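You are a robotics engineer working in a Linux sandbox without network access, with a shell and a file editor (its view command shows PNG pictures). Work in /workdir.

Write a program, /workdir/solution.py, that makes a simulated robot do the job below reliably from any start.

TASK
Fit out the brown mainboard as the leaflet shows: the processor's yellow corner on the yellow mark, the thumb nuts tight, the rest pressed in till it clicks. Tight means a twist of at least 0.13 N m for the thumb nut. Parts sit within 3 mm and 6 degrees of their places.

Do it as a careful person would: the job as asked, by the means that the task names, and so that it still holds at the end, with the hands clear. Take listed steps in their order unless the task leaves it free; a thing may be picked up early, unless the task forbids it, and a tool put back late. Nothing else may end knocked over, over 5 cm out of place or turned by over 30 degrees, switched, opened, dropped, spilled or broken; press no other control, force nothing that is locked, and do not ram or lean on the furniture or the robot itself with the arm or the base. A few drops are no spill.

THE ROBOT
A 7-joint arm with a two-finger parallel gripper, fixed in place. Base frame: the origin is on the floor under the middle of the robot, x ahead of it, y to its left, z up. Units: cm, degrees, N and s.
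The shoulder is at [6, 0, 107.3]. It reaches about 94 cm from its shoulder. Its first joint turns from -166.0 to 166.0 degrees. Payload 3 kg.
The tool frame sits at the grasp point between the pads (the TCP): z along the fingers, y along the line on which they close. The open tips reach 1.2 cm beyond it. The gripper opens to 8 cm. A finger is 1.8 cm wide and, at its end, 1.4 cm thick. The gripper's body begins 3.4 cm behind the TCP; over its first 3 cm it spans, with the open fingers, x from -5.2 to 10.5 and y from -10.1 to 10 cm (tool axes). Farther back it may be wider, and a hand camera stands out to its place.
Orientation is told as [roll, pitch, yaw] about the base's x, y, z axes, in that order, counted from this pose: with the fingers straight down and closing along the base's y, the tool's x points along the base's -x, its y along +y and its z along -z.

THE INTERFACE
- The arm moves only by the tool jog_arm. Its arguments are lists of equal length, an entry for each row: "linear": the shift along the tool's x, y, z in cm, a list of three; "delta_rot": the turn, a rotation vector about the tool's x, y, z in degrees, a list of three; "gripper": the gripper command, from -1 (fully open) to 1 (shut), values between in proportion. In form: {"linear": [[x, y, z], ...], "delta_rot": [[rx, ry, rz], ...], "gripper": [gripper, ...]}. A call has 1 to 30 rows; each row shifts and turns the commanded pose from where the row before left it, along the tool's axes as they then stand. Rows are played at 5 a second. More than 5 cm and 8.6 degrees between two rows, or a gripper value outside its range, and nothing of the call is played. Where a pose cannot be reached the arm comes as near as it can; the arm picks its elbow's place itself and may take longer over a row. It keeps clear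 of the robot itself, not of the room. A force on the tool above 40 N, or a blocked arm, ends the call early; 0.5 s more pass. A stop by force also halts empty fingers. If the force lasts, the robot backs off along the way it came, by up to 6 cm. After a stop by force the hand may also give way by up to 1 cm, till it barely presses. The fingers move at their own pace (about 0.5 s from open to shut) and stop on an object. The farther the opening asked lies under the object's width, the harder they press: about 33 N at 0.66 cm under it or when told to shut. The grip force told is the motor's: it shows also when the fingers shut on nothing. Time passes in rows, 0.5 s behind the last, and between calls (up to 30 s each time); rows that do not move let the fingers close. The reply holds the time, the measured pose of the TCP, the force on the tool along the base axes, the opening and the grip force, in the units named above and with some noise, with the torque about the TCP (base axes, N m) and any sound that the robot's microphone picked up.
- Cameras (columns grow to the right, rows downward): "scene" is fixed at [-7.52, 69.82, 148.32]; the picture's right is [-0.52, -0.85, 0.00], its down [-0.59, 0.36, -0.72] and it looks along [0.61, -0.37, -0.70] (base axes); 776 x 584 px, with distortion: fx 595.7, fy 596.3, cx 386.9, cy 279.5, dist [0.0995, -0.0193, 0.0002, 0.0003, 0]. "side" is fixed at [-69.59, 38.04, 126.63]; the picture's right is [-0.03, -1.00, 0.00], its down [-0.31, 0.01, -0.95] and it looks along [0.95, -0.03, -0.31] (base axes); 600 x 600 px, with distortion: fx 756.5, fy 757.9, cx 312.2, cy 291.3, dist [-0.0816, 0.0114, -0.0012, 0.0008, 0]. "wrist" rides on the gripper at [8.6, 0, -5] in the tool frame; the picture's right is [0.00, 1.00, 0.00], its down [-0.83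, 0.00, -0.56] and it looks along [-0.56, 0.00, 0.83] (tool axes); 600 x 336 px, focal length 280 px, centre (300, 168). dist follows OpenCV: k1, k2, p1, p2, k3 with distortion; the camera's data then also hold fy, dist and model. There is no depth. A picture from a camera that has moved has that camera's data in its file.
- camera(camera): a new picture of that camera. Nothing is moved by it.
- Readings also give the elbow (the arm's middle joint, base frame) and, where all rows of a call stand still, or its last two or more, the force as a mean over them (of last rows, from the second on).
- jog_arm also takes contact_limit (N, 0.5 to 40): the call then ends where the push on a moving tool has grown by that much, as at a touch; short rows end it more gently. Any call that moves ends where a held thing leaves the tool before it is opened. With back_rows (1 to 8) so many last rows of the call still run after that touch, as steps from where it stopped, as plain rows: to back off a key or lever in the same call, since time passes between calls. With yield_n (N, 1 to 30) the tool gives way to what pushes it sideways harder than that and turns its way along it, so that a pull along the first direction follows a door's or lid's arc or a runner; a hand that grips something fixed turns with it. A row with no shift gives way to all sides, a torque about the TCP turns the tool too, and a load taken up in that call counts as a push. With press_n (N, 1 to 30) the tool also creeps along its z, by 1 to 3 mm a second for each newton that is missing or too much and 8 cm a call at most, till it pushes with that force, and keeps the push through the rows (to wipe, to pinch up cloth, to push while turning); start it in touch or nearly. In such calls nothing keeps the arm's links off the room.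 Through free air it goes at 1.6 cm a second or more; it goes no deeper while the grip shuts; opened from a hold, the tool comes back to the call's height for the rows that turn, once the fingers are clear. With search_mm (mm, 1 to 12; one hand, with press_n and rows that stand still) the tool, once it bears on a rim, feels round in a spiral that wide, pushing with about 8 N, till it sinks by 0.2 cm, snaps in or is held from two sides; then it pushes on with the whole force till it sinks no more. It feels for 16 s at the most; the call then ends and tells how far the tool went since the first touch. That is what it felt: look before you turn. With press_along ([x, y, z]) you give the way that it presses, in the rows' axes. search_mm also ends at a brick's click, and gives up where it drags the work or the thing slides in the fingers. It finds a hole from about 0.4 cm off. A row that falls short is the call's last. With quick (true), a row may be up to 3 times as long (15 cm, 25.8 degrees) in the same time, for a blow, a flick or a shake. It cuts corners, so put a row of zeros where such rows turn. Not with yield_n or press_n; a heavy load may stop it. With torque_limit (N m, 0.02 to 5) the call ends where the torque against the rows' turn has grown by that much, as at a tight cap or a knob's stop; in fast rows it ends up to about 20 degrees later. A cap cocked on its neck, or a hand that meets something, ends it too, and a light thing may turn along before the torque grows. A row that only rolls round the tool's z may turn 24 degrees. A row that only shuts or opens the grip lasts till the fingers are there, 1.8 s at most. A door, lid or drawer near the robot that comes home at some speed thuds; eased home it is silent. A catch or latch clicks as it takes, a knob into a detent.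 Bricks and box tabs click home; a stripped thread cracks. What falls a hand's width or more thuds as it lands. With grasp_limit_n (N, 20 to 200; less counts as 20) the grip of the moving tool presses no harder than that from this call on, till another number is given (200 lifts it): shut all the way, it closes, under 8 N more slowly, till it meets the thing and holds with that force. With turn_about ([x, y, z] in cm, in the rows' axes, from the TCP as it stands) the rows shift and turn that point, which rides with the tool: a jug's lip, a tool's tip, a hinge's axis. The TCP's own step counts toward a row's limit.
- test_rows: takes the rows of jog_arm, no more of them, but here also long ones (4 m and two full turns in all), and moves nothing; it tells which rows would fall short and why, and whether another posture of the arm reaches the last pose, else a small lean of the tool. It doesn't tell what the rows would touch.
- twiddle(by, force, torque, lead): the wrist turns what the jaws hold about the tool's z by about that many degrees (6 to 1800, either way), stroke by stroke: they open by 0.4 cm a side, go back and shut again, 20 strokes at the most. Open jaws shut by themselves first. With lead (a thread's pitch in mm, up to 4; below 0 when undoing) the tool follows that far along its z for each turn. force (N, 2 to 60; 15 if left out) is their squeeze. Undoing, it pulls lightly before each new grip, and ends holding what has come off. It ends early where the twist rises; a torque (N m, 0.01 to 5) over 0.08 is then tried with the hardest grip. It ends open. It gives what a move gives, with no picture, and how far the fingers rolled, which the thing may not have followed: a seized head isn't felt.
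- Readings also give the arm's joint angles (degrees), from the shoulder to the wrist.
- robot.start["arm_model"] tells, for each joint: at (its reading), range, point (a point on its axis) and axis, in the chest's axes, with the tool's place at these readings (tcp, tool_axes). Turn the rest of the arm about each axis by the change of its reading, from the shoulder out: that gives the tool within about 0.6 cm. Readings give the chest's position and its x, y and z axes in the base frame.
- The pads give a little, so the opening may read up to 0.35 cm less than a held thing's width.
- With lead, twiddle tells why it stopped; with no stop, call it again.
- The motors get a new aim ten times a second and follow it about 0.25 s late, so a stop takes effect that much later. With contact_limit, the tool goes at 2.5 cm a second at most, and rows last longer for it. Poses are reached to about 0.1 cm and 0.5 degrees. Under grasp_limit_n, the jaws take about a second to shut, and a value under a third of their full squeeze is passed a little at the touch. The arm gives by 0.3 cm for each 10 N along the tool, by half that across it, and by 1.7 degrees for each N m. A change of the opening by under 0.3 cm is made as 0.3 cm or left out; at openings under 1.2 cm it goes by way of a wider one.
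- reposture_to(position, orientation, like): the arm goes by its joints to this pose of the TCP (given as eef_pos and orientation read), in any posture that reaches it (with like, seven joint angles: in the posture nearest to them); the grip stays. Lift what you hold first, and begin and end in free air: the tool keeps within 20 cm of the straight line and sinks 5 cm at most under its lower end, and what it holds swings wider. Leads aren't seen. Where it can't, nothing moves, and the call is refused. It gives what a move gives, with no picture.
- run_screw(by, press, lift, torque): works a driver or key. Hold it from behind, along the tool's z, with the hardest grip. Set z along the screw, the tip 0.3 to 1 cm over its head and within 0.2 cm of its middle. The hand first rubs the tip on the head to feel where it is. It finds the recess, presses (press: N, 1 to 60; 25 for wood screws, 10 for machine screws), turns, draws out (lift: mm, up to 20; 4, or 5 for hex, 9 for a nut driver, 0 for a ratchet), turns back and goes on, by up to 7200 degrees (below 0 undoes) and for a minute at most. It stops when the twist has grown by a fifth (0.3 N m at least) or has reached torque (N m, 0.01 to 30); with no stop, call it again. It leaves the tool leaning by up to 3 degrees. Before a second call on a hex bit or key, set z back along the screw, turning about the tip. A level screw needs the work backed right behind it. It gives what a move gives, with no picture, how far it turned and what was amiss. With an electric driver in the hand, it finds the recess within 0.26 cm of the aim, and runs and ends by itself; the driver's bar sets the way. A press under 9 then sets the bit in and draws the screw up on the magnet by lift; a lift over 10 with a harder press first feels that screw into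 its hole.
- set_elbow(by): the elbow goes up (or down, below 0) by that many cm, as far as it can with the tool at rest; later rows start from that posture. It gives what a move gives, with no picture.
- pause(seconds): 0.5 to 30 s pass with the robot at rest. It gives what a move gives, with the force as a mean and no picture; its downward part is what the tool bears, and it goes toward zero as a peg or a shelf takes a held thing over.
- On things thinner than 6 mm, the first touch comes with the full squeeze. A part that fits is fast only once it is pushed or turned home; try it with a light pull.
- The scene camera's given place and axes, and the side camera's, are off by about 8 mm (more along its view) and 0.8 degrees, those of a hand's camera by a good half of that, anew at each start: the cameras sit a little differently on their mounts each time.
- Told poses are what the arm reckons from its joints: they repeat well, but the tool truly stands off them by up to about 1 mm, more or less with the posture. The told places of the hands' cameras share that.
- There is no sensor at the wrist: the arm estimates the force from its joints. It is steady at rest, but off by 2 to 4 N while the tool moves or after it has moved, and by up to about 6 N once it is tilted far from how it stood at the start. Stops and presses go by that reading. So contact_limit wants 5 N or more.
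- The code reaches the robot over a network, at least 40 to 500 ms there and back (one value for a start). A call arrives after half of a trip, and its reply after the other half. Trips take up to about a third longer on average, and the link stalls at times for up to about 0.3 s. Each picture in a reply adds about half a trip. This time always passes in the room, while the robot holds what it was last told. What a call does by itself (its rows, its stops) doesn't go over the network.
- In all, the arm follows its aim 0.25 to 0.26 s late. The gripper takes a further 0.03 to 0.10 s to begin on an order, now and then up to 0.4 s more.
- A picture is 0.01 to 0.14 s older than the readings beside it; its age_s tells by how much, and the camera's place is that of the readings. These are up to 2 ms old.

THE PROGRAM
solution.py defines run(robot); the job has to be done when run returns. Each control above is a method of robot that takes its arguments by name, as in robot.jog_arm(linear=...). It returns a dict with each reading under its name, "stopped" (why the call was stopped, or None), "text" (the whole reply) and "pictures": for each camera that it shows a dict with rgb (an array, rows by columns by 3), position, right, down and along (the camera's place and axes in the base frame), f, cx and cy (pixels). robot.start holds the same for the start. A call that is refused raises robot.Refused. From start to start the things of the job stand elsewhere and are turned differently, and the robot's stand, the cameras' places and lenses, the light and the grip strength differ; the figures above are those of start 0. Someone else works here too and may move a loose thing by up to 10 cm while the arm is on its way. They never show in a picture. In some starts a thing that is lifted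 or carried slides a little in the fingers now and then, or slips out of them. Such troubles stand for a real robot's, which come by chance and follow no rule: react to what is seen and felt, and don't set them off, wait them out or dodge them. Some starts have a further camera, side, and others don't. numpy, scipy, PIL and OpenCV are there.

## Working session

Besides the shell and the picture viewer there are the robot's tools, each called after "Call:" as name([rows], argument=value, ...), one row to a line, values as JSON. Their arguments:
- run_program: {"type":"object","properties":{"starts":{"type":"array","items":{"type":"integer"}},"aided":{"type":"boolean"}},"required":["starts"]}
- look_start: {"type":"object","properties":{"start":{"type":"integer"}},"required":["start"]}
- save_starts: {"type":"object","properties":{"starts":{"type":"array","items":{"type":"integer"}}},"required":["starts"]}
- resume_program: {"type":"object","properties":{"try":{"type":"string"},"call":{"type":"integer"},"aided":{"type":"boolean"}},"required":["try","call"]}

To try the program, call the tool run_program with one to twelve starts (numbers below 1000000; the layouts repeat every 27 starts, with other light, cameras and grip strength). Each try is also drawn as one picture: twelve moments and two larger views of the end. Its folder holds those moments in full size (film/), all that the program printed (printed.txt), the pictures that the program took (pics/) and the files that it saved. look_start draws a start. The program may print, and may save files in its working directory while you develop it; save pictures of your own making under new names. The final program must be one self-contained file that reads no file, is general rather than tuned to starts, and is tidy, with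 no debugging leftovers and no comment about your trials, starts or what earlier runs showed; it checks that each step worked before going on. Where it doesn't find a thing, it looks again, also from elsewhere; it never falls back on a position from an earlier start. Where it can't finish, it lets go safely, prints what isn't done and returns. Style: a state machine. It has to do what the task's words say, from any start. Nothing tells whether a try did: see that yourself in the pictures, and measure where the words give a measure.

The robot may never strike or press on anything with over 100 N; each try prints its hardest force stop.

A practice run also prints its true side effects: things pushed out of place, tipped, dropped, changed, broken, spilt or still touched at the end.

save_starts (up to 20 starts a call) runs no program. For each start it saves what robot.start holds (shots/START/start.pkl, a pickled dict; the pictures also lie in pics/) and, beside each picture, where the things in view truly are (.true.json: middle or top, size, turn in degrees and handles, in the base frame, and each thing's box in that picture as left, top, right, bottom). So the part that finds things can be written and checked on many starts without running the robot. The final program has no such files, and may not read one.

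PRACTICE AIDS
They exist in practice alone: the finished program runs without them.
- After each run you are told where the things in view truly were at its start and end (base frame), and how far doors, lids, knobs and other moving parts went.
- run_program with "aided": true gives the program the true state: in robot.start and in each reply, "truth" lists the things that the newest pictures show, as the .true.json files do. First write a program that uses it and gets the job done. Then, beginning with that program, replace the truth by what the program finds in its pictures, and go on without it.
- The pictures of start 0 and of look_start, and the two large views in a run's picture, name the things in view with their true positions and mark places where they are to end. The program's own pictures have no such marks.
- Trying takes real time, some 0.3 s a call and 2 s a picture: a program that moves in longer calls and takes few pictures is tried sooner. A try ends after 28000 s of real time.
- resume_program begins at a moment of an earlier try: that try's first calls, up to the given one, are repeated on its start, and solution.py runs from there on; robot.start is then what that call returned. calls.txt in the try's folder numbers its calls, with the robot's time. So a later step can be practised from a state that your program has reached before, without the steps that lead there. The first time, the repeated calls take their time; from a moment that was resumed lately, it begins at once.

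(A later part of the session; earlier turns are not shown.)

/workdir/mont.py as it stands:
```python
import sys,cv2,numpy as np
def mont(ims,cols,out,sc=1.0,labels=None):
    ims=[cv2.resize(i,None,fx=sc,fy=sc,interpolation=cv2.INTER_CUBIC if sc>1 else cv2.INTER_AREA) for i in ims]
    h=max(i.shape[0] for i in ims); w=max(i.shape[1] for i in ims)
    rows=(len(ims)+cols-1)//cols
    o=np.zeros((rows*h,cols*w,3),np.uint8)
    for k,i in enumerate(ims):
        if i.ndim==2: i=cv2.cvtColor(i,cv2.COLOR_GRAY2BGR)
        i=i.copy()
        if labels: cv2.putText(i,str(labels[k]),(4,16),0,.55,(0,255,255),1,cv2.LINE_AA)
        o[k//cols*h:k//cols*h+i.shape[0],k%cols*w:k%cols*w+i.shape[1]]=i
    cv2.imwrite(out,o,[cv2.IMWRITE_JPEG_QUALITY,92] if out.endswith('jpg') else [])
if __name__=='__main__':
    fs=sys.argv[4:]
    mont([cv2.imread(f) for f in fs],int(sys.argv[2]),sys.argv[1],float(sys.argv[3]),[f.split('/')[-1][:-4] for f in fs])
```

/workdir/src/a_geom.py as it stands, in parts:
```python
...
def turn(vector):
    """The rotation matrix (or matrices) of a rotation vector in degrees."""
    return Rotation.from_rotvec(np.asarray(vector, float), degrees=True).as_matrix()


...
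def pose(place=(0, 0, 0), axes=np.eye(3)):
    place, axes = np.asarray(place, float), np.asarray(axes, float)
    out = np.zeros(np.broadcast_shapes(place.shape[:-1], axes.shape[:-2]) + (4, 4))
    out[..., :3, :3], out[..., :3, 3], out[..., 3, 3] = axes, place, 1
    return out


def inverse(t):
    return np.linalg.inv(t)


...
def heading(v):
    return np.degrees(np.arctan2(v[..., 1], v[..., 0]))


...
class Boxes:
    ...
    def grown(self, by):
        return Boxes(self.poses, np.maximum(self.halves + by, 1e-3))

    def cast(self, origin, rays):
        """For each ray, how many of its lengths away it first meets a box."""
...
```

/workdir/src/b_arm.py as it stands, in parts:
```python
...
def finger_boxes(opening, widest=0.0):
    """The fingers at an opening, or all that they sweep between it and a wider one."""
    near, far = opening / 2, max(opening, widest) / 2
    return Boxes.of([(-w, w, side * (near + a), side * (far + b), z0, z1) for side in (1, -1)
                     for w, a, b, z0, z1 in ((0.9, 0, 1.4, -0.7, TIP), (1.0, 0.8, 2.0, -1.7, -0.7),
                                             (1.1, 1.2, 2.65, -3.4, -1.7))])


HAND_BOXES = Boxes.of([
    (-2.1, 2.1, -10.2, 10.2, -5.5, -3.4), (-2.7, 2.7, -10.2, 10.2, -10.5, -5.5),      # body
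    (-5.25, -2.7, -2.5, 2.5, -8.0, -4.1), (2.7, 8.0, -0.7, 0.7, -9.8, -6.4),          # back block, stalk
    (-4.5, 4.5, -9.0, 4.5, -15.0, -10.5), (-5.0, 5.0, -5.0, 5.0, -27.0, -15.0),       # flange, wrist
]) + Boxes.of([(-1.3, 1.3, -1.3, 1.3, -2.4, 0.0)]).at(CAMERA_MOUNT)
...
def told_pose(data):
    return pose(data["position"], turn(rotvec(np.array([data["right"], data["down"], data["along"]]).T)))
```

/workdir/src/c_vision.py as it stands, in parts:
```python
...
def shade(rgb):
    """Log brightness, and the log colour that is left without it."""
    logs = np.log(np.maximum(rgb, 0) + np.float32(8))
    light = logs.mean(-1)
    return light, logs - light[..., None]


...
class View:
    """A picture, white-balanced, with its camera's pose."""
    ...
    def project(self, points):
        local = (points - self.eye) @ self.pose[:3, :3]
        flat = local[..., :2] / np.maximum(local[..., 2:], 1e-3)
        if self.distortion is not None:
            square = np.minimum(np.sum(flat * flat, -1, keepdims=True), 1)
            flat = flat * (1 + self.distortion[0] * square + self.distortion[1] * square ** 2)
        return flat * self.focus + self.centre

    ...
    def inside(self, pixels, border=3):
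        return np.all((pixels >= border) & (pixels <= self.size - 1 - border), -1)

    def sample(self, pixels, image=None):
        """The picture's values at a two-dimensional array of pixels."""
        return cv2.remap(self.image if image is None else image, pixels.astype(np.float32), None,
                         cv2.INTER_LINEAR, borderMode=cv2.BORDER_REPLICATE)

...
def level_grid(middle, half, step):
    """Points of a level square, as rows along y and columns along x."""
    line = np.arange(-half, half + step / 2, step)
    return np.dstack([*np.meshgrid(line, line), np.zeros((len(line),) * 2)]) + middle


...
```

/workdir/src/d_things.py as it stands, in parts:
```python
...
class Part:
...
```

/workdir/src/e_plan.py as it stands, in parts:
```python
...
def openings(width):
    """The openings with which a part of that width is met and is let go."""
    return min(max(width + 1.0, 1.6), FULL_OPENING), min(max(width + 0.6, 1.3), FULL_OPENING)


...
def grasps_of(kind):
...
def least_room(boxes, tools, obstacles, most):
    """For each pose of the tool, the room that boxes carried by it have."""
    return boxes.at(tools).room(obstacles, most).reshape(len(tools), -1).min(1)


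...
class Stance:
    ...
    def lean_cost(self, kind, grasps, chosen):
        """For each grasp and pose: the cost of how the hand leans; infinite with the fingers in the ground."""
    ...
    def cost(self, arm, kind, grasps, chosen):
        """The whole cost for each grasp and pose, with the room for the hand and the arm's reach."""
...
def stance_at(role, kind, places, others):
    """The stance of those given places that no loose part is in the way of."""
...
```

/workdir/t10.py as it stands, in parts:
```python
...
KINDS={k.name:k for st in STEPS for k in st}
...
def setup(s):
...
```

```bash
cd /workdir && cat src/e_plan.py; cat dev.py; cat t10.py
```

```text
# ---------------------------------------------------------------------------------------------
# Planning: grasps, stops on the way, paths and viewpoints
# ---------------------------------------------------------------------------------------------

STEEPEST = 62.0                         # how far the fingers may lean from straight down
STOP_COST = 5.0                         # of setting a part down in between


def openings(width):
    """The openings with which a part of that width is met and is let go."""
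    return min(max(width + 1.0, 1.6), FULL_OPENING), min(max(width + 0.6, 1.3), FULL_OPENING)


@dataclass
class Grasps:
    """All ways to hold a kind of part."""
    tools: np.ndarray                   # the tool's poses in the part's frame
    widths: np.ndarray
    costs: np.ndarray
    contacts: np.ndarray                # the middle of where the pads bear
    groups: np.ndarray                  # the same number for grasps that differ only in place


@functools.lru_cache(maxsize=None)
def grasps_of(kind):
    rows = []
    for hold in kind.holds:
        low, high = np.array(hold.span, float).reshape(3, 2).T
        middle, half, across = (low + high) / 2, (high - low) / 2, np.eye(3)[hold.axis]
        plane = np.delete(np.eye(3), hold.axis, 0)

        def spread(reach, counts):
            lines = [np.linspace(-r, r, n) for r, n in zip(reach, counts)]
            return middle + np.array(list(itertools.product(*lines))) @ plane

        face = spread(plane @ half * 0.96, np.clip(plane @ half * 16, 7, 41).astype(int))
        pads = spread(plane @ half + 0.75, [15 if h < 1.5 else 13 for h in plane @ half])
        found = []
        for angle in np.arange(0, 360, 7.5):
            along = turn(across * angle) @ plane[1]
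            side = np.cross(across, along)
            bears = ((np.abs(face @ side - (pads @ side)[:, None]) < 0.8)
                     & (np.abs(face @ along - (pads @ along)[:, None]) < 0.8))
            area = bears.mean(1) * 4 * np.prod(plane @ half)
            contact = bears @ face / np.maximum(bears.sum(1, keepdims=True), 1)
            for flip in (1, -1):
                tools = pose(pads - 0.3 * along, np.array([flip * side, flip * across, along]).T)
                found.append((tools, area, contact, np.abs((contact - pads) @ side)))
        enough = min(max(area.max() for _, area, _, _ in found), 2.0)
        for tools, area, contact, aside in found:
            good = area > 0.3 * enough
            cost = (hold.cost + 2.5 * (1 - np.minimum(area / enough, 1)) + 0.8 * aside
                    + 0.12 * np.linalg.norm(contact @ plane.T, axis=1))
            rows.append((tools[good], np.full(good.sum(), 2 * half[hold.axis]), cost[good], contact[good],
                         np.full(good.sum(), len(rows))))
    return Grasps(*(np.concatenate(column) for column in zip(*rows)))


def retreat(tools):
    """The way up and out of a grasp, which lies in the plane of the pads."""
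    across = tools[..., :3, 1]
    return unit(Z - across * across[..., 2:])


def least_room(boxes, tools, obstacles, most):
    """For each pose of the tool, the room that boxes carried by it have."""
    return boxes.at(tools).room(obstacles, most).reshape(len(tools), -1).min(1)


def arm_cost(arm, tools, obstacles):
    """How awkward poses are for the arm; infinite where it can't reach them or has no room."""
    joints, reached, points = arm.solve(tools)
    links = np.stack([points[:, 5], (2 * points[:, 5] + points[:, 3]) / 3], 1).reshape(-1, 3)
    room = Boxes(pose(links), np.full((len(links), 3), 6.0)).room(obstacles, 1.0).reshape(-1, 2).min(1)
    spare = np.minimum(joints - arm.kinematics.low, arm.kinematics.high - joints)
    cost = np.sum(np.maximum(1 - spare / 20, 0) ** 2, 1) + 0.3 * ((joints[:, 6] + 45) / 120) ** 2
    return np.where(reached & (room > 0), cost, np.inf)


@dataclass
class Stance:
    """Poses that a part is taken from or may be put in, with what stands in the hand's way there."""
    role: str                           # "start", "seat", "holder" or "spot"
    poses: np.ndarray
    extra: np.ndarray                   # a cost for each pose
    obstacles: Boxes

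    def lean_cost(self, kind, grasps, chosen):
        """For each grasp and pose: the cost of how the hand leans; infinite with the fingers in the ground."""
        ups, index = np.unique(np.c_[self.poses[:, 2].round(2), [ground_height(p[:3, 3]) for p in self.poses]],
                               axis=0, return_inverse=True)
        tools = grasps.tools[chosen]
        side, across, along, height = np.einsum("pj,gjk->kgp", ups[:, :4], tools)
        lean = np.degrees(np.arccos(np.clip(-along, -1, 1)))
        tips = height + TIP * along - 0.9 * np.abs(side) - (grasps.widths[chosen, None] / 2 + 1.4) * np.abs(across)
        ground = np.minimum(ups[:, 4], ups[:, 3] + (kind.shape.corners @ ups[:, :3].T).min(0))
        cost = np.where((lean < STEEPEST) & (tips > ground + 0.05), (lean / 32) ** 2 + 4 * across ** 2, np.inf)
        if self.role == "seat":
            cost += 0.3 * np.linalg.norm((grasps.contacts[chosen] - kind.push)[:, :2], axis=1)[:, None]
        return cost[:, index.ravel()] + self.extra

    def cost(self, arm, kind, grasps, chosen):
        """The whole cost for each grasp and pose, with the room for the hand and the arm's reach."""
        costs = self.lean_cost(kind, grasps, chosen)
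        for width in np.unique(grasps.widths[chosen]):
            g, p = np.nonzero(np.isfinite(costs) & (grasps.widths[chosen] == width)[:, None])
            tools = self.poses[p] @ grasps.tools[chosen[g]]
            fingers = finger_boxes(width, openings(width)[self.role != "start"])
            for boxes, least, ample, lifts in ((fingers, 0.05, 0.35, (0, 1.2)), (HAND_BOXES, 0.3, 1.3, (0, 3))):
                if len(g):
                    room = np.min([least_room(boxes, shifted(tools, lift * retreat(tools)), self.obstacles, ample)
                                   for lift in lifts], 0)
                    costs[g, p] += np.where(room < least, np.inf, 1.5 * (1 - room / ample) ** 2)
                    g, p, tools = (a[room >= least] for a in (g, p, tools))
            if len(g):
                costs[g, p] += arm_cost(arm, tools, self.obstacles)
        return costs


@dataclass
class Move:
    """One pick and place."""
    cost: float
    grasp: np.ndarray = None            # the tool in the part's frame
    width: float = 0.0
    start: np.ndarray = None
    end: np.ndarray = None
    role: str = ""


def link(arm, kind, first, second):
    """The cheapest moves from one stance to another: a list with one for each pose of either."""
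    grasps = grasps_of(kind)
    every = np.arange(len(grasps.costs))
    plain = grasps.costs + sum(s.lean_cost(kind, grasps, every).min(1, initial=np.inf) for s in (first, second))
    order = every[np.isfinite(plain)]
    order = order[np.lexsort((plain[order], grasps.groups[order]))]
    rank = np.arange(len(order)) - np.searchsorted(grasps.groups[order], grasps.groups[order])
    order = order[np.argsort(plain[order] + 0.2 * np.sqrt(rank))]
    moves = [[Move(np.inf)] * len(s.poses) for s in (first, second)]
    few, many = sorted((first, second), key=lambda s: len(s.poses))
    best, work, size = np.inf, 0, int(np.clip(3000 / max(len(many.poses), 1), 20, 150))
    for chosen in np.split(order, range(size, len(order), size)):
        if not len(chosen) or best < plain[chosen].min() + 0.4 or work > 12000:
            break
        clear = np.zeros(len(chosen), bool)
        for width in np.unique(grasps.widths[chosen]):
            same = grasps.widths[chosen] == width
            hand = finger_boxes(width + 0.1, openings(width)[0]) + HAND_BOXES.grown(0.25)
            clear[same] = least_room(hand, grasps.tools[chosen[same]], kind.body, 0.1) > 0.01
        chosen = chosen[clear]
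        near = few.cost(arm, kind, grasps, chosen)
        work += near.size
        chosen, near = chosen[np.isfinite(near).any(1)], near[np.isfinite(near).any(1)]
        if not len(chosen):
            continue
        far = many.cost(arm, kind, grasps, chosen)
        work += far.size
        tables = (near, far) if few is first else (far, near)
        for side, table in enumerate(tables):
            totals = table + (grasps.costs[chosen] + tables[1 - side].min(1))[:, None]
            for p, g in enumerate(totals.argmin(0)):
                if totals[g, p] < moves[side][p].cost:
                    a, b = (p, tables[1][g].argmin()) if side == 0 else (tables[0][g].argmin(), p)
                    moves[side][p] = Move(totals[g, p], grasps.tools[chosen[g]], grasps.widths[chosen[g]],
                                          first.poses[a], second.poses[b], second.role)
                    best = min(best, totals[g, p])
    return moves


def stance_at(role, kind, places, others):
    """The stance of those given places that no loose part is in the way of."""
    loose = boxes_of([part for part in others if part.seat is None])
    places = [p for p in places
              if least_room(kind.body, shifted(np.array([p] * 3), np.outer([0.3, 1.5, 3], Z)), loose, 1).min() > -0.08]
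    poses = (np.array(places).reshape(-1, 1, 4, 4) @ kind.twins).reshape(-1, 4, 4)
    return Stance(role, poses, np.zeros(len(poses)), boxes_of(others, FIXED))


def spot_stance(part, rest, others):
    """Free spots on the mat where the part can stand on that side."""
    kind = part.kind
    axes = turn(swing(rest, -Z) if abs(rest[2]) < 0.5 else X * 90 * (1 + rest[2]))
    spots = np.array([(x, y) for x in np.r_[-37:-16:2.0, 17:38:2.0] for y in np.arange(-13, 12, 2.0)])
    poses = np.array([[kind.resting(spot, turn(Z * yaw) @ axes, MAT) for yaw in range(0, 360, 30)] for spot in spots])
    corners = np.einsum("syij,cj->syci", poses[..., :2, :3], kind.body.corners()) + poses[..., None, :2, 3]
    on_mat = np.all((corners > MAT_SPAN[0::2]) & (corners < MAT_SPAN[1::2]), (2, 3))
    room = least_room(kind.body, poses.reshape(-1, 4, 4), boxes_of(others, FURNITURE), 4.0).reshape(on_mat.shape)
    away = np.linalg.norm(spots - part.pose[:2, 3], axis=1)
    cost = np.where(on_mat & (room > 1.0), 0.25 * (4 - room) + 0.03 * away[:, None], np.inf)
    score, kept = np.median(np.minimum(cost, 4), 1) - 0.6 * (spots[:, 1] < -12), []
    while len(kept) < 8 and score.min() < 3.5:
        kept.append(np.argmin(score))
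        score[np.linalg.norm(spots - spots[kept[-1]], axis=1) < 6] = np.inf
    good = np.isfinite(cost[kept])
    return Stance("spot", poses[kept][good], cost[kept][good], boxes_of(others, FIXED))


def plan(arm, part, others, seats, aside=False):
    """The part's next move towards one of the seats, by way of up to two stops. With `aside` it goes to
    a stop in any case. The move's cost is that of the whole way."""
    kind = part.kind
    start = stance_at("start", kind, [part.pose], others)
    goal = stance_at("seat", kind, [pose(seat) for seat in seats], [] if aside else others)
    best = Move(np.inf)
    if not aside:
        best = min(link(arm, kind, start, goal)[0], key=lambda move: move.cost, default=best)
    if best.cost < STOP_COST + 3 or not len(start.poses):
        return best
    stops = [spot_stance(part, rest, others) for rest in kind.rests]
    stops.append(stance_at("holder", kind, [pose(p) for p in kind.holders if gap(pose(p), part.pose)[0] > 1], others))
    stops = [stop for stop in stops if len(stop.poses)]
    arrive = [link(arm, kind, start, stop)[1] for stop in stops]
    leave = [np.array([move.cost for move in link(arm, kind, stop, goal)[0]]) for stop in stops]
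    for stop, moves, onward in zip(stops, arrive, leave):
        costs = np.array([move.cost for move in moves]) + STOP_COST
        if not np.isfinite(costs + onward).any() and np.isfinite(costs).any():
            for second, last in zip(stops, leave):
                if np.isfinite(last).any() and second is not stop:
                    between = np.array([move.cost for move in link(arm, kind, stop, second)[0]])
                    onward = np.minimum(onward, between + STOP_COST + last.min())
        costs += np.minimum(onward, 50) if aside else onward
        if costs.min() < best.cost:
            best = dataclasses.replace(moves[costs.argmin()], cost=costs.min())
    return best


def route(arm, end, obstacles, load=None):
    """Poses that take the hand, and the boxes that it carries, over the obstacles to a pose; or None."""
    start = arm.tool
    boxes = HAND_BOXES + finger_boxes(min(arm.width, arm.opening) if load is None else arm.width, arm.opening)
    boxes = boxes if load is None else boxes + load
    needed = min(1.0, least_room(boxes, np.array([start, end]), obstacles, 1.0).min() - 0.1)
    lowest = min(start[2, 3], end[2, 3])
    for detour in (0.0, 12.0, 24.0):
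        for height in lowest + np.array([0, 1.5, 3, 5, 7.5, 10, 14, 19]):
            points = [shifted(t, Z * max(height - t[2, 3], 0)) for t in (start, end)]
            if detour:
                middle = arm.line(*points, 1.0, 2.0)
                middle = middle[len(middle) // 2]
                inward = (arm.shoulder - middle[:3, 3]) * [1, 1, 0]
                points.insert(1, shifted(middle, unit(inward) * detour * np.sign(np.linalg.norm(inward) - 50)))
            over = [p for a, b in zip(points, points[1:]) for p in arm.line(a, b, 1.5, 4.0)]
            if least_room(boxes, np.array(over), obstacles, 1.0).min() < (needed if height == lowest else 1.0):
                continue
            points = [start] + points + [end]
            path = [p for a, b in zip(points, points[1:]) if max(gap(a, b)) > 1e-6 for p in arm.line(a, b) + [b]]
            if not path or np.isfinite(arm_cost(arm, np.array(path[len(path) // 6:]), obstacles)).all():
                return path + [end]
    return None


def viewpoint(arm, target, distance, obstacles, yaw=None, tilt=0.0, others=()):
    """A pose of the tool, as near as may be to the wished one, from which the camera sees the target
    from another side than the other views do. None if there is none."""
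    present = split_axes(arm.tool[:3, :3])[1] - 90
    wishes = np.array(list(itertools.product(np.arange(-180, 180, 22.5), (0, 12, 24, -12, -24, -36), (0, 2.5, 5, 9))))
    cost = np.abs(wishes) @ [1 / (150 if yaw is None else 45), 1 / 15, 1 / 3]
    wishes += [present if yaw is None else yaw, tilt, distance]
    axes = np.array([tool_axes(*wish[:2]) for wish in wishes]) @ CAMERA_MOUNT[:3, :3]
    eyes = target - axes[:, :, 2] * wishes[:, 2:]
    tools = pose(eyes, axes) @ inverse(CAMERA_MOUNT)
    for view in others:
        cost += np.maximum(55 - angle_between(eyes - target, view.eye - target), 0) / 12
    cost += 4 * (obstacles.cast(target + 0.8 * Z, eyes - target) < 1)
    for chosen in np.array_split(np.argsort(cost), 8):
        room = least_room(HAND_BOXES + finger_boxes(arm.opening), tools[chosen], obstacles, 1.5)
        total = cost[chosen] + np.where(room > 1.4, arm_cost(arm, tools[chosen], obstacles), np.inf)
        if np.isfinite(total).any():
            return tools[chosen[total.argmin()]]
    return None
import glob,pickle,time,sys,os
for f in sorted(glob.glob('/workdir/src/[a-y]_*.py')): exec(compile(open(f).read(),f,'exec'))
from mont import mont
np.set_printoptions(suppress=True,precision=3,linewidth=170)
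def load(s):
    if s==5:
        S=pickle.load(open('runs/006_start5/shots.pkl','rb'))
        for d in S: d['tag']='cal'
        T=[]
        import json
        for c in ('scene','side','wrist'):
            if os.path.exists(f'shots/5/pics/000_{c}.true.json'):
                for t in json.load(open(f'shots/5/pics/000_{c}.true.json'))['things']:
                    if not any(t['centre']==q['centre'] for q in T): T.append(t)
        return dict(shots=S,frame=pose([50.55+.067,38.55-.067,74.96],turn(Z*-45)),truth=T)
    f=sorted(glob.glob(f'runs/*_start{s}/survey.pkl'))[-1]
    D=pickle.load(open(f,'rb'))
    for d in D['shots']: d['rgb']=cv2.imdecode(d['rgb'],1)
    return D
def mkviews(D,frame,mount=np.eye(4),gains=(1,1,1)):
    V=[]
    for d in D['shots']:
        t=inverse(frame)@told_pose(d)
        v=View(d,t@mount,gains,finger_boxes(8).grown(.15).at(t@inverse(CAMERA_MOUNT))); v.tag=d['tag']; V.append(v)
    return V
STARTS=[5,0,1,2,3,7,12,13,17,18,22,24,26]
def overlay(shape,place,view,half=None,size=440,reach=2,blockers=None,gamma=.7):
    c=view.project(apply(place,shape.corners)); mid=(c.min(0)+c.max(0))/2
    half=half or max((c.max(0)-c.min(0))*[1,4/3])/2*1.15+3
    sc=size/(2*half); A=np.array([[sc,0,size/2-sc*mid[0]],[0,sc,size*3/8-sc*mid[1]]])
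    im=cv2.warpAffine((255*np.clip(view.image/255,0,1)**gamma).astype(np.uint8)[:,:,::-1],A,(size,size*3//4),flags=cv2.INTER_CUBIC)
    k,px,n,off,sco=trace_edges(shape,place,view,reach,blockers)
    good=(sco*np.exp(-.5*(off/.5)**2)).sum(1)>.12
    for p,g in zip(px@A[:,:2].T+A[:,2],good): cv2.circle(im,(int(p[0]*16),int(p[1]*16)),18,(0,255,0) if g else (0,0,255),-1,cv2.LINE_AA,4)
    return im
def best_views(V,P,n=4,far=40):
    o=[(np.linalg.norm(v.eye-P),i) for i,v in enumerate(V) if v.clear(P[None])[0] and v.inside(v.project(P),20) and (P-v.eye)@v.pose[:3,2]>2 and np.linalg.norm(v.eye-P)<far]
    return [V[i] for _,i in sorted(o)[:n]]
def mat_gains(V):
    pts=np.array([(x,y,-1.56) for x in np.r_[-17:-13.4:.5,13.6:17:.5] for y in np.arange(-12,12,1.)]); c=[]
    for v in V:
        ok=v.clear(pts)
        if ok.any(): c.append(v.sample(v.project(pts[ok])[None])[0])
    c=np.concatenate(c); g=np.median(c.mean(1,keepdims=True)/np.maximum(c,1),0)
    return g,np.median(c,0)
def bounds(s): p=np.r_[s.lower,s.upper]; return np.c_[p.min(0),p.max(0)]
def resized(s,d):
    b=bounds(s); n=b+d.reshape(3,2); n[:,1]=np.maximum(n[:,1],n[:,0]+.005)
    f=lambda p:n[:,0]+(p-b[:,0])/(b[:,1]-b[:,0])*(n[:,1]-n[:,0])
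    return Solid(f(s.lower),f(s.upper),s.colour,s.finish)
def refine(solids,data,slack,rounds=(4,3,2,2,2),spacing=.15,sig=.05,fixed=()):
    """data: list of [pose, views, blockers]"""
    for reach in rounds:
        sh=Shape(solids,spacing); n=6*len(solids); B=np.array([bounds(s) for s in solids]); rows=[]
        for d in data:
            f=fit_edges(sh,d[0],d[1],slack,reaches=(reach,2),blockers=d[2]); d[0]=f.pose; R=[];O=[];S=[];P=[]
            for v in d[1]:
                k,px,nn,off,sc=trace_edges(sh,d[0],v,reach,d[2]); pts=apply(d[0],sh.points[k]); so=np.searchsorted(sh.firsts,sh.sides[k,0],'right')-1
                r=np.array([np.sum((v.project(pts+.01*a)-px)*nn,1)/.01 for a in d[0][:3,:3].T]).T
                w=(sh.points[k]-B[so,:,0])/(B[so,:,1]-B[so,:,0]); J=np.zeros((len(k),len(solids),3,2)); J[np.arange(len(k)),so]=np.stack([r*(1-w),r*w],-1)
                mv=[np.broadcast_to(a,pts.shape) for a in np.eye(3)]+[np.radians(np.cross(a,pts-d[0][:3,3])) for a in np.eye(3)]
                P.append(np.sum((v.project(pts+.01*np.array(mv))-px)*nn,2).T/.01); R.append(J.reshape(len(k),n)); O.append(off); S.append(sc)
            rows.append((np.c_[np.concatenate(R),np.concatenate(P)],np.concatenate(O),np.concatenate(S)))
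        x=np.zeros(n); ys=[np.zeros(6) for _ in rows]; pr=np.full(n,1/sig**2)
        for i in fixed: pr[i]=1e9
        for sp in np.geomspace(.5*reach,.6,6):
            H=np.diag(pr); g=np.zeros(n); keep=[]
            for (J,O,S),y in zip(rows,ys):
                w=S*np.exp(-.5*((O-(J@np.r_[x,y])[:,None])/sp)**2); w/=(w.sum(1,keepdims=True)+.15)*(1+sp)**2
                A=J.T@(J*w.sum(1,keepdims=True)); b=J.T@(w*O).sum(1); Ci=np.linalg.inv(A[n:,n:]+np.diag(1/np.square(slack,dtype=float)))
                H+=A[:n,:n]-A[:n,n:]@Ci@A[n:,:n]; g+=b[:n]-A[:n,n:]@Ci@b[n:]; keep.append((Ci,A[n:,:n],b[n:]))
            x=np.linalg.solve(H,g); ys=[Ci@(b-A@x) for Ci,A,b in keep]
        solids=[resized(s,x[6*i:6*i+6]) for i,s in enumerate(solids)]
    return solids,np.sqrt(np.diag(np.linalg.inv(H))).reshape(-1,6)
def show(solids,sd):
    for s,e in zip(solids,sd):
        b=bounds(s); print(f'{s.colour:6}',' '.join(f'{v:6.2f}{"?" if q>.02 else " "}' for v,q in zip(b.ravel(),e)),' mid',b.mean(1)[:2])
def scene(s):
    D=load(s); fr,m,g=pickle.load(open('frames.pkl','rb'))[s]; V=mkviews(D,fr,m,g); T=[]
    for t in D['truth']:
        T.append((t['name'],inverse(fr)@pose(t['centre'],turn(Z*t['yaw'])),t))
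    return V,T,fr
def cut(V,ax,val,box,s,grid=1,gamma=.7):
    a,b=np.meshgrid(np.arange(box[0],box[1],s),np.arange(box[3],box[2],-s)); f=np.full_like(a,val)
    P=np.dstack({2:[a,b,f],1:[a,f,b],0:[f,a,b]}[ax]); st=[]
    for v in V:
        uv=v.project(P); o=v.sample(uv); bad=~v.inside(uv,0)|((uv[...,1]>258)&(np.abs(np.abs(uv[...,0]-300)-165)<80))
        o[bad]=np.nan; st.append(o)
    import warnings; warnings.simplefilter('ignore')
    o=np.nan_to_num(np.nanmedian(st,0)); o=np.clip(255*(np.clip(o,0,255)/255)**gamma,0,255).astype(np.uint8)[:,:,::-1].copy(); g=o.copy()
    for t in np.arange(np.ceil(box[0]/grid)*grid,box[1],grid):
        x=int(round((t-box[0])/s)); cv2.line(g,(x,0),(x,9999),(0,255,255),1); cv2.putText(o,f'{t:g}',(x+2,o.shape[0]-4),0,.4,(0,0,255),1)
    for t in np.arange(np.ceil(box[2]/grid)*grid,box[3],grid):
        y=int(round((box[3]-t)/s)); cv2.line(g,(0,y),(9999,y),(0,255,255),1); cv2.putText(o,f'{t:g}',(2,y-2),0,.4,(0,0,255),1)
    return cv2.addWeighted(o,.75,g,.25,0)
from dev import *
KINDS={k.name:k for st in STEPS for k in st}
class R: pass
def setup(s):
    D=pickle.load(open(f'shots/{s}/start.pkl','rb')); r=R(); r.start=D; arm=Arm(r)
    import json; T=[]
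    for c in ('scene','side','wrist'):
        if os.path.exists(f'shots/{s}/pics/000_{c}.true.json'):
            for t in json.load(open(f'shots/{s}/pics/000_{c}.true.json'))['things']:
                if not any(t['centre']==q['centre'] for q in T): T.append(t)
    m=[t for t in T if t['name']=='processor'][0]
    arm.frame=pose([*(np.array(m['centre'])-turn(Z*-45)@[18,-9.5,0])[:2],75.0],turn(Z*-45))
    return arm,T
def describe(m):
    if not np.isfinite(m.cost): return 'NONE'
    a,b=m.start@m.grasp,m.end@m.grasp
    f=lambda t:f"lean {angle_between(t[:3,2],-Z):.0f} camz {t[2,0]:.1f} yaw {(split_axes(t[:3,:3])[1]-90+180)%360-180:.0f}"
    return f"{m.cost:.1f} w {m.width:.1f} at {m.grasp[:3,3].round(2)} {f(a)} -> {m.role} {m.end[:3,3].round(1)} {f(b)}"
if __name__=='__main__':
  for k in KINDS.values():
    t=time.time(); print(k.name,len(grasps_of(k).costs),round(time.time()-t,2))
  arm,T=setup(5); parts=[Part(KINDS[t['name']],inverse(arm.frame)@pose(t['centre'],turn(Z*t['yaw']))) for t in T]
  for st in STEPS:
    for p in [p for p in parts if p.kind in st]:
        t=time.time(); seats=[s for s in p.kind.seats if not any(q.seat==s for q in parts)]
        m=plan(arm,p,[q for q in parts if q is not p],seats); print(p.kind.name,describe(m),round(time.time()-t,1))
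        p.seat=min(seats,key=lambda s:np.linalg.norm(s-m.end[:3,3])) if np.isfinite(m.cost) else seats[0]; p.pose=pose(p.seat)
```

View /workdir/start0/pics/000_scene.png

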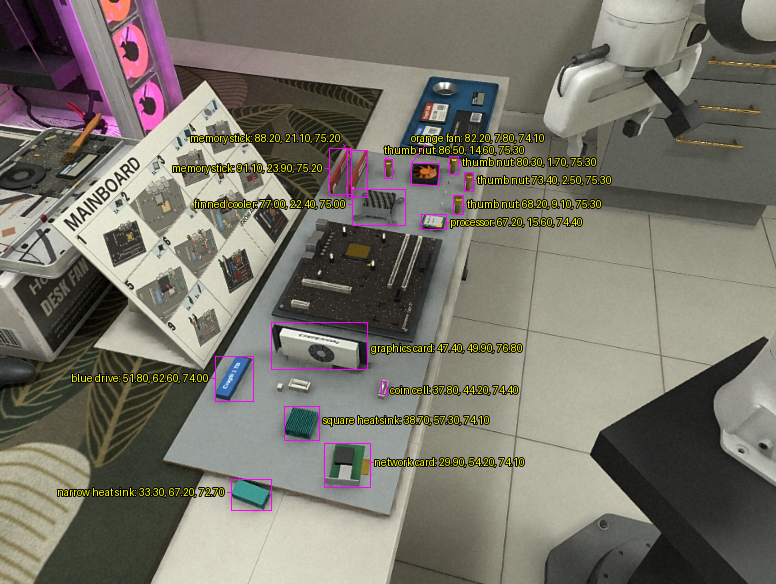

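```bash
cd /workdir && cat e4.py; cat sv.py; cat mont.py; ls runs; ls runs/004_start5/pics; ls shots/5 shots/5/pics; OMP_NUM_THREADS=1 python t10.py
```

```text
import pickle,time
def run(robot):
    arm=Arm(robot); shots=[]
    truth=robot.start['truth']; truth=truth['things'] if isinstance(truth,dict) else truth
    if isinstance(truth,dict): truth=sum((v['things'] if isinstance(v,dict) else v for v in truth.values()),[])
    m=sorted([t for t in truth if t['name']=='memory stick'],key=lambda t:t['centre'][0])[0]
    arm.frame=pose([m['centre'][0]-27.0,m['centre'][1]+13.9,74.96],turn(Z*-45))
    obst=Boxes.of([(-60,60,-20,40,-5,-1.56),(-13,13,-12,12,-2,3.2),(-30,-10,-17,17,-2,5.4),(13,46,-17,15,-2,2.4)])+Boxes.of([(-24,20,0,3,0,31)]).at(pose([0,16,-3],turn(X*-27)))
    def look(tag,aim,d,yaw,tilt,free=True):
        c=[(abs(dy)/60+abs(dt)/12+dd/3,yaw+dy,tilt+dt,d+dd) for dy in((0,30,-30,60,-60,90,-90,180) if free else (0,15,-15)) for dt in(0,-10,-20,-30,-40,10) for dd in(0,2,4,7)]
        c.sort()
        T=np.array([pose(aim,tool_axes(y,t)@CAMERA_MOUNT[:3,:3])@pose(-Z*dd)@inverse(CAMERA_MOUNT) for _,y,t,dd in c])
        ok=arm.solve(T)[1]&((HAND_BOXES+finger_boxes(8)).at(T).room(obst).reshape(len(T),-1).min(1)>.8)
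        if not ok.any(): print('none',tag); return
        k=np.argmax(ok); T=T[k]
        a=arm.target; h=max(a[2,3],T[2,3],11)
        a1=a.copy(); a1[2,3]=h; b1=T.copy(); b1[2,3]=h
        path=list(arm.line(a,a1))*int(h>a[2,3]+.1)+list(arm.line(a1,b1))+list(arm.line(b1,T))*int(h>T[2,3]+.1)+[T]
        st=arm.play(path)
        print(tag,c[k][1:],np.round(gap(T,arm.tool),2),st,arm.reply['joint angles'],arm.solve(T)[0][0].round(),arm.reply['clock'])
        d=dict(arm.picture()); d['tag']=tag; d['reply']={k:v for k,v in arm.reply.items() if k not in('pictures','truth')}; shots.append(d)
    look('cal',[0,0,0],28,0,20,False)
    look('cal',[0,1,0],20,90,15,False)
    look('cal',[0,1,0],20,180,5,False)
    look('cal',[0,0,0],20,0,-22,False)
    look('cal',[0,1,0],20,-90,15,False)
    look('L',[-25,-1,-1.5],26,-90,15); look('L',[-32,-1,-1.5],33,0,20); look('L',[-37,-1,-1.5],26,90,20)
    def near(names):
        for t in truth:
            if t['name'] in names:
                p=apply(inverse(arm.frame),t['centre']); big=t['name'] in('graphics card','memory stick')
                look(t['name'],p,19 if big else 14.5,0,5)
                if 'card' in t['name']: look(t['name'],p,19 if big else 14.5,-90,5)
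    near(['graphics card','network card','narrow heat sink','blue drive','square heat sink','coin cell'])
    look('R',[22,-1,-1.5],26,90,15); look('R',[29,-1,-1.5],33,0,20); look('R',[35,-1,-1.5],26,-90,20)
    near(['processor','finned cooler','orange fan','thumb nut','memory stick'])
    for d in shots: d['rgb']=cv2.imencode('.png',d['rgb'])[1]
    pickle.dump(dict(shots=shots,truth=truth,frame=arm.frame,start=robot.start),open('survey.pkl','wb'))
import pickle,sys,cv2,numpy as np
from mont import mont
def load(s,run=None):
    import glob
    f=sorted(glob.glob(f'runs/*_start{s}/survey.pkl'))[-1]
    D=pickle.load(open(f,'rb'))
    for d in D['shots']: d['rgb']=cv2.imdecode(d['rgb'],1)
    return D
if __name__=='__main__':
    D=load(int(sys.argv[1])); S=D['shots']; a,b=int(sys.argv[2]),int(sys.argv[3])
    mont([d['rgb'][:,:,::-1] for d in S[a:b]],3,'view/sv.jpg',1.0,[f"{i} {d['tag']}" for i,d in list(enumerate(S))[a:b]])
    print(len(S))
import sys,cv2,numpy as np
def mont(ims,cols,out,sc=1.0,labels=None):
    ims=[cv2.resize(i,None,fx=sc,fy=sc,interpolation=cv2.INTER_CUBIC if sc>1 else cv2.INTER_AREA) for i in ims]
    h=max(i.shape[0] for i in ims); w=max(i.shape[1] for i in ims)
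    rows=(len(ims)+cols-1)//cols
    o=np.zeros((rows*h,cols*w,3),np.uint8)
    for k,i in enumerate(ims):
        if i.ndim==2: i=cv2.cvtColor(i,cv2.COLOR_GRAY2BGR)
        i=i.copy()
        if labels: cv2.putText(i,str(labels[k]),(4,16),0,.55,(0,255,255),1,cv2.LINE_AA)
        o[k//cols*h:k//cols*h+i.shape[0],k%cols*w:k%cols*w+i.shape[1]]=i
    cv2.imwrite(out,o,[cv2.IMWRITE_JPEG_QUALITY,92] if out.endswith('jpg') else [])
if __name__=='__main__':
    fs=sys.argv[4:]
    mont([cv2.imread(f) for f in fs],int(sys.argv[2]),sys.argv[1],float(sys.argv[3]),[f.split('/')[-1][:-4] for f in fs])
003_start5
004_start5
005_start5
006_start5
007_start5
007_start6
008_start0
008_start1
008_start12
008_start13
008_start17
008_start18
008_start2
008_start22
008_start24
008_start26
008_start3
008_start7
000_scene.json
000_scene.png
000_side.json
000_side.png
000_wrist.json
000_wrist.png
003_wrist.json
003_wrist.png
006_wrist.json
006_wrist.png
008_wrist.json
008_wrist.png
010_wrist.json
010_wrist.png
013_wrist.json
013_wrist.png
015_wrist.json
015_wrist.png
017_wrist.json
017_wrist.png
020_wrist.json
020_wrist.png
022_wrist.json
022_wrist.png
024_wrist.json
024_wrist.png
027_wrist.json
027_wrist.png
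029_wrist.json
029_wrist.png
shots/5:
pics
start.pkl

shots/5/pics:
000_scene.json
000_scene.png
000_scene.true.json
000_side.json
000_side.png
000_side.true.json
000_wrist.json
000_wrist.png
000_wrist.true.json
processor 21280 0.03
square heat sink 19328 0.04
narrow heat sink 19360 0.04
coin cell 24416 0.03
blue drive 21616 0.05
finned cooler 20160 0.06
thumb nut 11648 0.01
orange fan 9632 0.02
memory stick 11824 0.04
graphics card 46544 0.13
network card 52768 0.09
processor 1.3 w 3.8 at [0.   0.   0.97] lean 0 camz 0.0 yaw 0 -> seat [5.  2.2 0.5] lean 0 camz 0.0 yaw 0 0.1
square heat sink 1.3 w 3.8 at [-0.04  0.    0.94] lean 8 camz 0.1 yaw 5 -> seat [-8.8 -7.2  0.8] lean 8 camz 0.1 yaw 90 0.2
narrow heat sink 0.2 w 1.4 at [0.   0.   0.55] lean 0 camz 0.0 yaw 144 -> seat [11.   2.2  1. ] lean 0 camz 0.0 yaw 0 0.2
blue drive NONE 1.6
coin cell NONE 0.3
finned cooler 0.0 w 5.6 at [0.   0.   0.35] lean 0 camz -0.0 yaw 0 -> seat [5.  2.2 2.3] lean 0 camz -0.0 yaw 0 0.2
thumb nut 0.2 w 1.7 at [0.   0.   1.74] lean 0 camz 0.0 yaw 11 -> seat [ 8.9 -1.7  3.1] lean 0 camz 0.0 yaw 30 0.9
thumb nut 0.2 w 1.7 at [0.   0.   1.74] lean 0 camz 0.0 yaw 31 -> seat [1.1 6.1 3.1] lean 0 camz 0.0 yaw 45 1.0
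thumb nut 0.2 w 1.7 at [0.   0.   1.74] lean 0 camz -0.0 yaw 11 -> seat [8.9 6.1 3.1] lean 0 camz -0.0 yaw 0 1.1
thumb nut 0.2 w 1.7 at [0.   0.   1.74] lean 0 camz -0.0 yaw 20 -> seat [ 1.1 -1.7  3.1] lean 0 camz -0.0 yaw 0 1.6
orange fan 0.9 w 5.8 at [0.   0.   0.92] lean 0 camz 0.0 yaw 34 -> seat [5.  2.2 4. ] lean 0 camz 0.0 yaw 0 0.4
memory stick 0.3 w 0.6 at [-0.    0.    1.09] lean 0 camz 0.0 yaw 90 -> seat [ 4.2 -5.8  1.8] lean 0 camz 0.0 yaw 90 0.1
memory stick 0.9 w 0.6 at [-0.04  0.    1.38] lean 8 camz 0.1 yaw 90 -> seat [ 4.2 -8.3  1.8] lean 8 camz 0.1 yaw 90 0.1
graphics card 1.0 w 1.6 at [0.02 3.25 0.19] lean 0 camz 0.0 yaw 0 -> seat [-6.3  3.2  3.4] lean 0 camz 0.0 yaw 0 0.1
network card 0.5 w 1.0 at [ 0.27 -0.31  1.4 ] lean 0 camz 0.0 yaw 0 -> seat [-11.5   7.6   2.8] lean 0 camz 0.0 yaw 0 0.1
```

```bash
cd /workdir && cat > t11.py <<'EOF'
from t10 import *
arm,T=setup(5); parts=[Part(KINDS[t['name']],inverse(arm.frame)@pose(t['centre'],turn(Z*t['yaw']))) for t in T]
for p in parts: print(p.kind.name,p.pose[:3,3].round(2),round(float(heading(p.pose[:3,0]))))
for p in parts:
    if p.kind in (PROCESSOR,SQUARE_SINK,NARROW_SINK): p.seat=p.kind.seats[0]; p.pose=pose(p.seat)
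for kind in (DRIVE,CELL):
    p=[q for q in parts if q.kind is kind][0]; others=[q for q in parts if q is not p]
    g=grasps_of(kind)
    st=stance_at('start',kind,[p.pose],others); go=stance_at('seat',kind,[pose(s) for s in kind.seats],others)
    print(kind.name,len(st.poses),len(go.poses))
    ch=np.flatnonzero((g.tools[:,2,2]<-.99)); print(len(ch))
    for s in (st,go):
        l=s.lean_cost(kind,g,ch); c=s.cost(arm,kind,g,ch); print(s.role,np.isfinite(l).sum(),np.isfinite(c).sum())
    for w in np.unique(g.widths[ch]):
        same=ch[g.widths[ch]==w]
        hand=finger_boxes(w+.1,openings(w)[0])+HAND_BOXES.grown(.25)
        print(w,(least_room(hand,g.tools[same],kind.body,.1)>.01).sum())
EOF
OMP_NUM_THREADS=1 python t11.py
```

```text
processor [18.  -9.5 -0.6] 0
finned cooler [21.54 -0.02  0.  ] 0
thumb nut [ 33.13 -12.33   0.3 ] -139
thumb nut [15.67 11.93  0.3 ] 31
thumb nut [34.4   5.63  0.3 ] 86
thumb nut [ 18.99 -16.01  -1.1 ] -160
orange fan [31.72 -0.73 -0.9 ] -56
memory stick [28.96  9.24  0.2 ] 0
memory stick [29.03 13.27  0.2 ] 0
graphics card [-20.33   0.82   1.8 ] 0
network card [-26.19   2.31   1.2 ] 0
blue drive [-30.58  -0.8   -1.  ] -8
square heat sink [-30.08 -12.33  -0.9 ] -85
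narrow heat sink [-39.98   8.6   -0.6 ] -36
coin cell [-23.01 -10.07  -0.6 ] 0
blue drive 1 1
646
start 180 0
seat 180 0
2.2 646
coin cell 8 8
1540
start 1090 3
seat 1126 72
0.32 526
2.0 1014
```

```bash
cd /workdir && cat > src/f_find.py <<'EOF'


# ---------------------------------------------------------------------------------------------
# Finding the board and the parts
# ---------------------------------------------------------------------------------------------

BENCH_HEIGHTS = np.arange(66.0, 86.0, 3.0)      # at which the board is looked for, in the base frame


def spot_board(view, middle, half, heights, yaws):
    """The level pose at which the board's top view best matches a picture, and how well (up to 1)."""
    step = 0.4
    plan_view = level_grid(10 * Z, 22, step / 2)
    depth, face = BOARD.cast(plan_view.reshape(-1, 3), np.tile(-Z, (plan_view[..., 0].size, 1)))
    pattern = np.where(np.isfinite(depth), LIGHTS[BOARD.colours[face]], np.log(110)).reshape(plan_view.shape[:2])
    pattern = cv2.GaussianBlur(pattern.astype(np.float32), None, 1.0)
    window = level_grid(0 * Z, 14.4, step)
    best = (-1.0, None)
    for height in heights:
        grid = level_grid(np.array([*middle[:2], height]), half, step)
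        pixels = view.project(grid)
        top = np.where(view.inside(pixels), shade(view.sample(pixels))[0], np.log(90)).astype(np.float32)
        for yaw in yaws:
            template = view.sample(((window @ turn(Z * yaw))[..., :2] + 22) * 2 / step, pattern)
            _, score, _, (column, row) = cv2.minMaxLoc(cv2.matchTemplate(top, template, cv2.TM_CCOEFF_NORMED))
            if score > best[0]:
                best = score, pose(grid[row + len(window) // 2, column + len(window) // 2], turn(Z * yaw))
    return best
EOF
cat > t12.py <<'EOF'
from t10 import *
for s in range(0,30):
    arm,T=setup(s); st=arm.robot.start; out=[]
    for c in ('scene','side'):
        if c not in st['pictures']: continue
        d=st['pictures'][c]; v=View(d,told_pose(d)); t=time.time()
        sc,P=spot_board(v,np.array([45,0]),70,BENCH_HEIGHTS,range(0,360,5))
        e=inverse(arm.frame)@P
        out.append(f"{c} {sc:.2f} {e[:3,3].round(1)} {heading(e[:3,0]):.0f} {time.time()-t:.1f}s")
    print(s,*out)
EOF
OMP_NUM_THREADS=1 python t12.py
```

```text
0 scene 0.69 [ 4.  -0.9 -3. ] -0 1.4s side 0.54 [40.8 15.   3. ] -0 1.1s
1 scene 0.68 [ 0.9  1.1 -3. ] -0 1.4s side 0.60 [-5.6 -2.   0. ] 180 1.2s
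2 scene 0.50 [ 3.3 -0.4  3. ] -0 1.5s side 0.55 [ 8.9  4.1 -3. ] -0 1.4s
3 scene 0.70 [1.5 2.  0. ] -0 1.2s side 0.56 [ 9.1  3.4 -3. ] -0 1.5s
4 scene 0.61 [ 1.9  3.2 -3. ] -0 1.4s side 0.55 [28.2 14.3  6. ] 5 1.1s
5 scene 0.49 [-2.4  3.  -6. ] -0 1.2s side 0.55 [47.3 20.   0. ] 5 1.3s
6 scene 0.48 [0.  0.7 0. ] 5 1.2s side 0.63 [34.3 11.1  9. ] -0 1.4s
7 scene 0.67 [-0.3  0.   0. ] -0 1.3s side 0.45 [ 29.7 -25.4  -9. ] 10 1.3s
8 scene 0.46 [  6.4 -53.9  -9. ] 105 1.5s side 0.52 [ -8.6 -34.4  -3. ] 85 1.3s
9 scene 0.71 [ 2.9  1.  -3. ] -0 1.5s side 0.43 [20.2 35.3  6. ] 130 1.6s
10 scene 0.52 [ 3.5 -0.9  0. ] -0 1.3s side 0.65 [1.5 1.6 0. ] -0 1.4s
11 scene 0.49 [2.9 0.5 0. ] -0 1.5s side 0.56 [21.9 10.4  6. ] 95 1.2s
12 scene 0.66 [ 2.6 -0.2 -3. ] -0 1.3s side 0.52 [2.  0.4 0. ] -0 1.1s
13 scene 0.71 [ 3.7  2.5 -6. ] -0 1.3s side 0.61 [ 6.  2. -3.] -0 1.3s
14 scene 0.74 [-1.2 -2.1  3. ] -0 1.1s side 0.67 [ 0.7 -0.2  0. ] -0 1.4s
15 scene 0.61 [ 3.4 -0.4  6. ] -0 1.2s side 0.60 [34.8 21.3  3. ] 180 1.3s
16 scene 0.54 [ 0.9 -1.2  3. ] 5 1.4s side 0.60 [ 7.7  2.2 -3. ] -0 1.2s
17 scene 0.70 [ 2.4  1.2 -3. ] -0 1.2s side 0.49 [ 6.4 -1.   3. ] -0 1.1s
18 scene 0.57 [1.5 0.5 0. ] -0 1.3s side 0.53 [10.  -5.8  6. ] -0 1.4s
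19 scene 0.67 [ 0.8 -2.4  3. ] 5 1.2s side 0.66 [ 6.2  1.9 -3. ] -0 1.3s
20 scene 0.65 [ 2.6  2.2 -3. ] -0 1.2s side 0.49 [ 7.7 -6.2  3. ] 90 1.3s
21 scene 0.58 [ 3.2  2.5 -3. ] -0 1.5s side 0.50 [-25.4 -28.9  -6. ] -175 1.2s
22 scene 0.72 [ 2.3  1.2 -3. ] -0 1.5s side 0.64 [-10.1  -3.3   3. ] 5 1.3s
23 scene 0.69 [ 0.1 -0.7  0. ] -0 1.2s side 0.51 [ 2.4 -1.2  0. ] -0 1.4s
24 scene 0.72 [-1.2 -1.9  0. ] -0 1.2s side 0.58 [-8.8 -6.2  3. ] 10 1.3s
25 scene 0.54 [ 3.1 -2.2  3. ] -0 1.5s side 0.64 [ 0.8 -0.5  0. ] -0 1.2s
26 scene 0.65 [-0.2  0.8  0. ] -0 1.4s side 0.50 [25.6 36.1  3. ] -5 1.2s
27 scene 0.55 [ 3.2 -2.9  3. ] 5 1.2s side 0.51 [29.5 17.8  3. ] -175 1.4s
28 scene 0.67 [0.9 1.7 0. ] -0 1.2s side 0.54 [13.1  5.9  9. ] 90 1.4s
29 scene 0.50 [2.4 0.4 0. ] -0 1.2s side 0.61 [ 6.7  2.9 -3. ] -0 1.4s
```

```bash
cd /workdir && python mont.py view/m.jpg 3 0.62 shots/{8,5,6,2,29,11}/pics/000_scene.png
```

```text
(no output)
```

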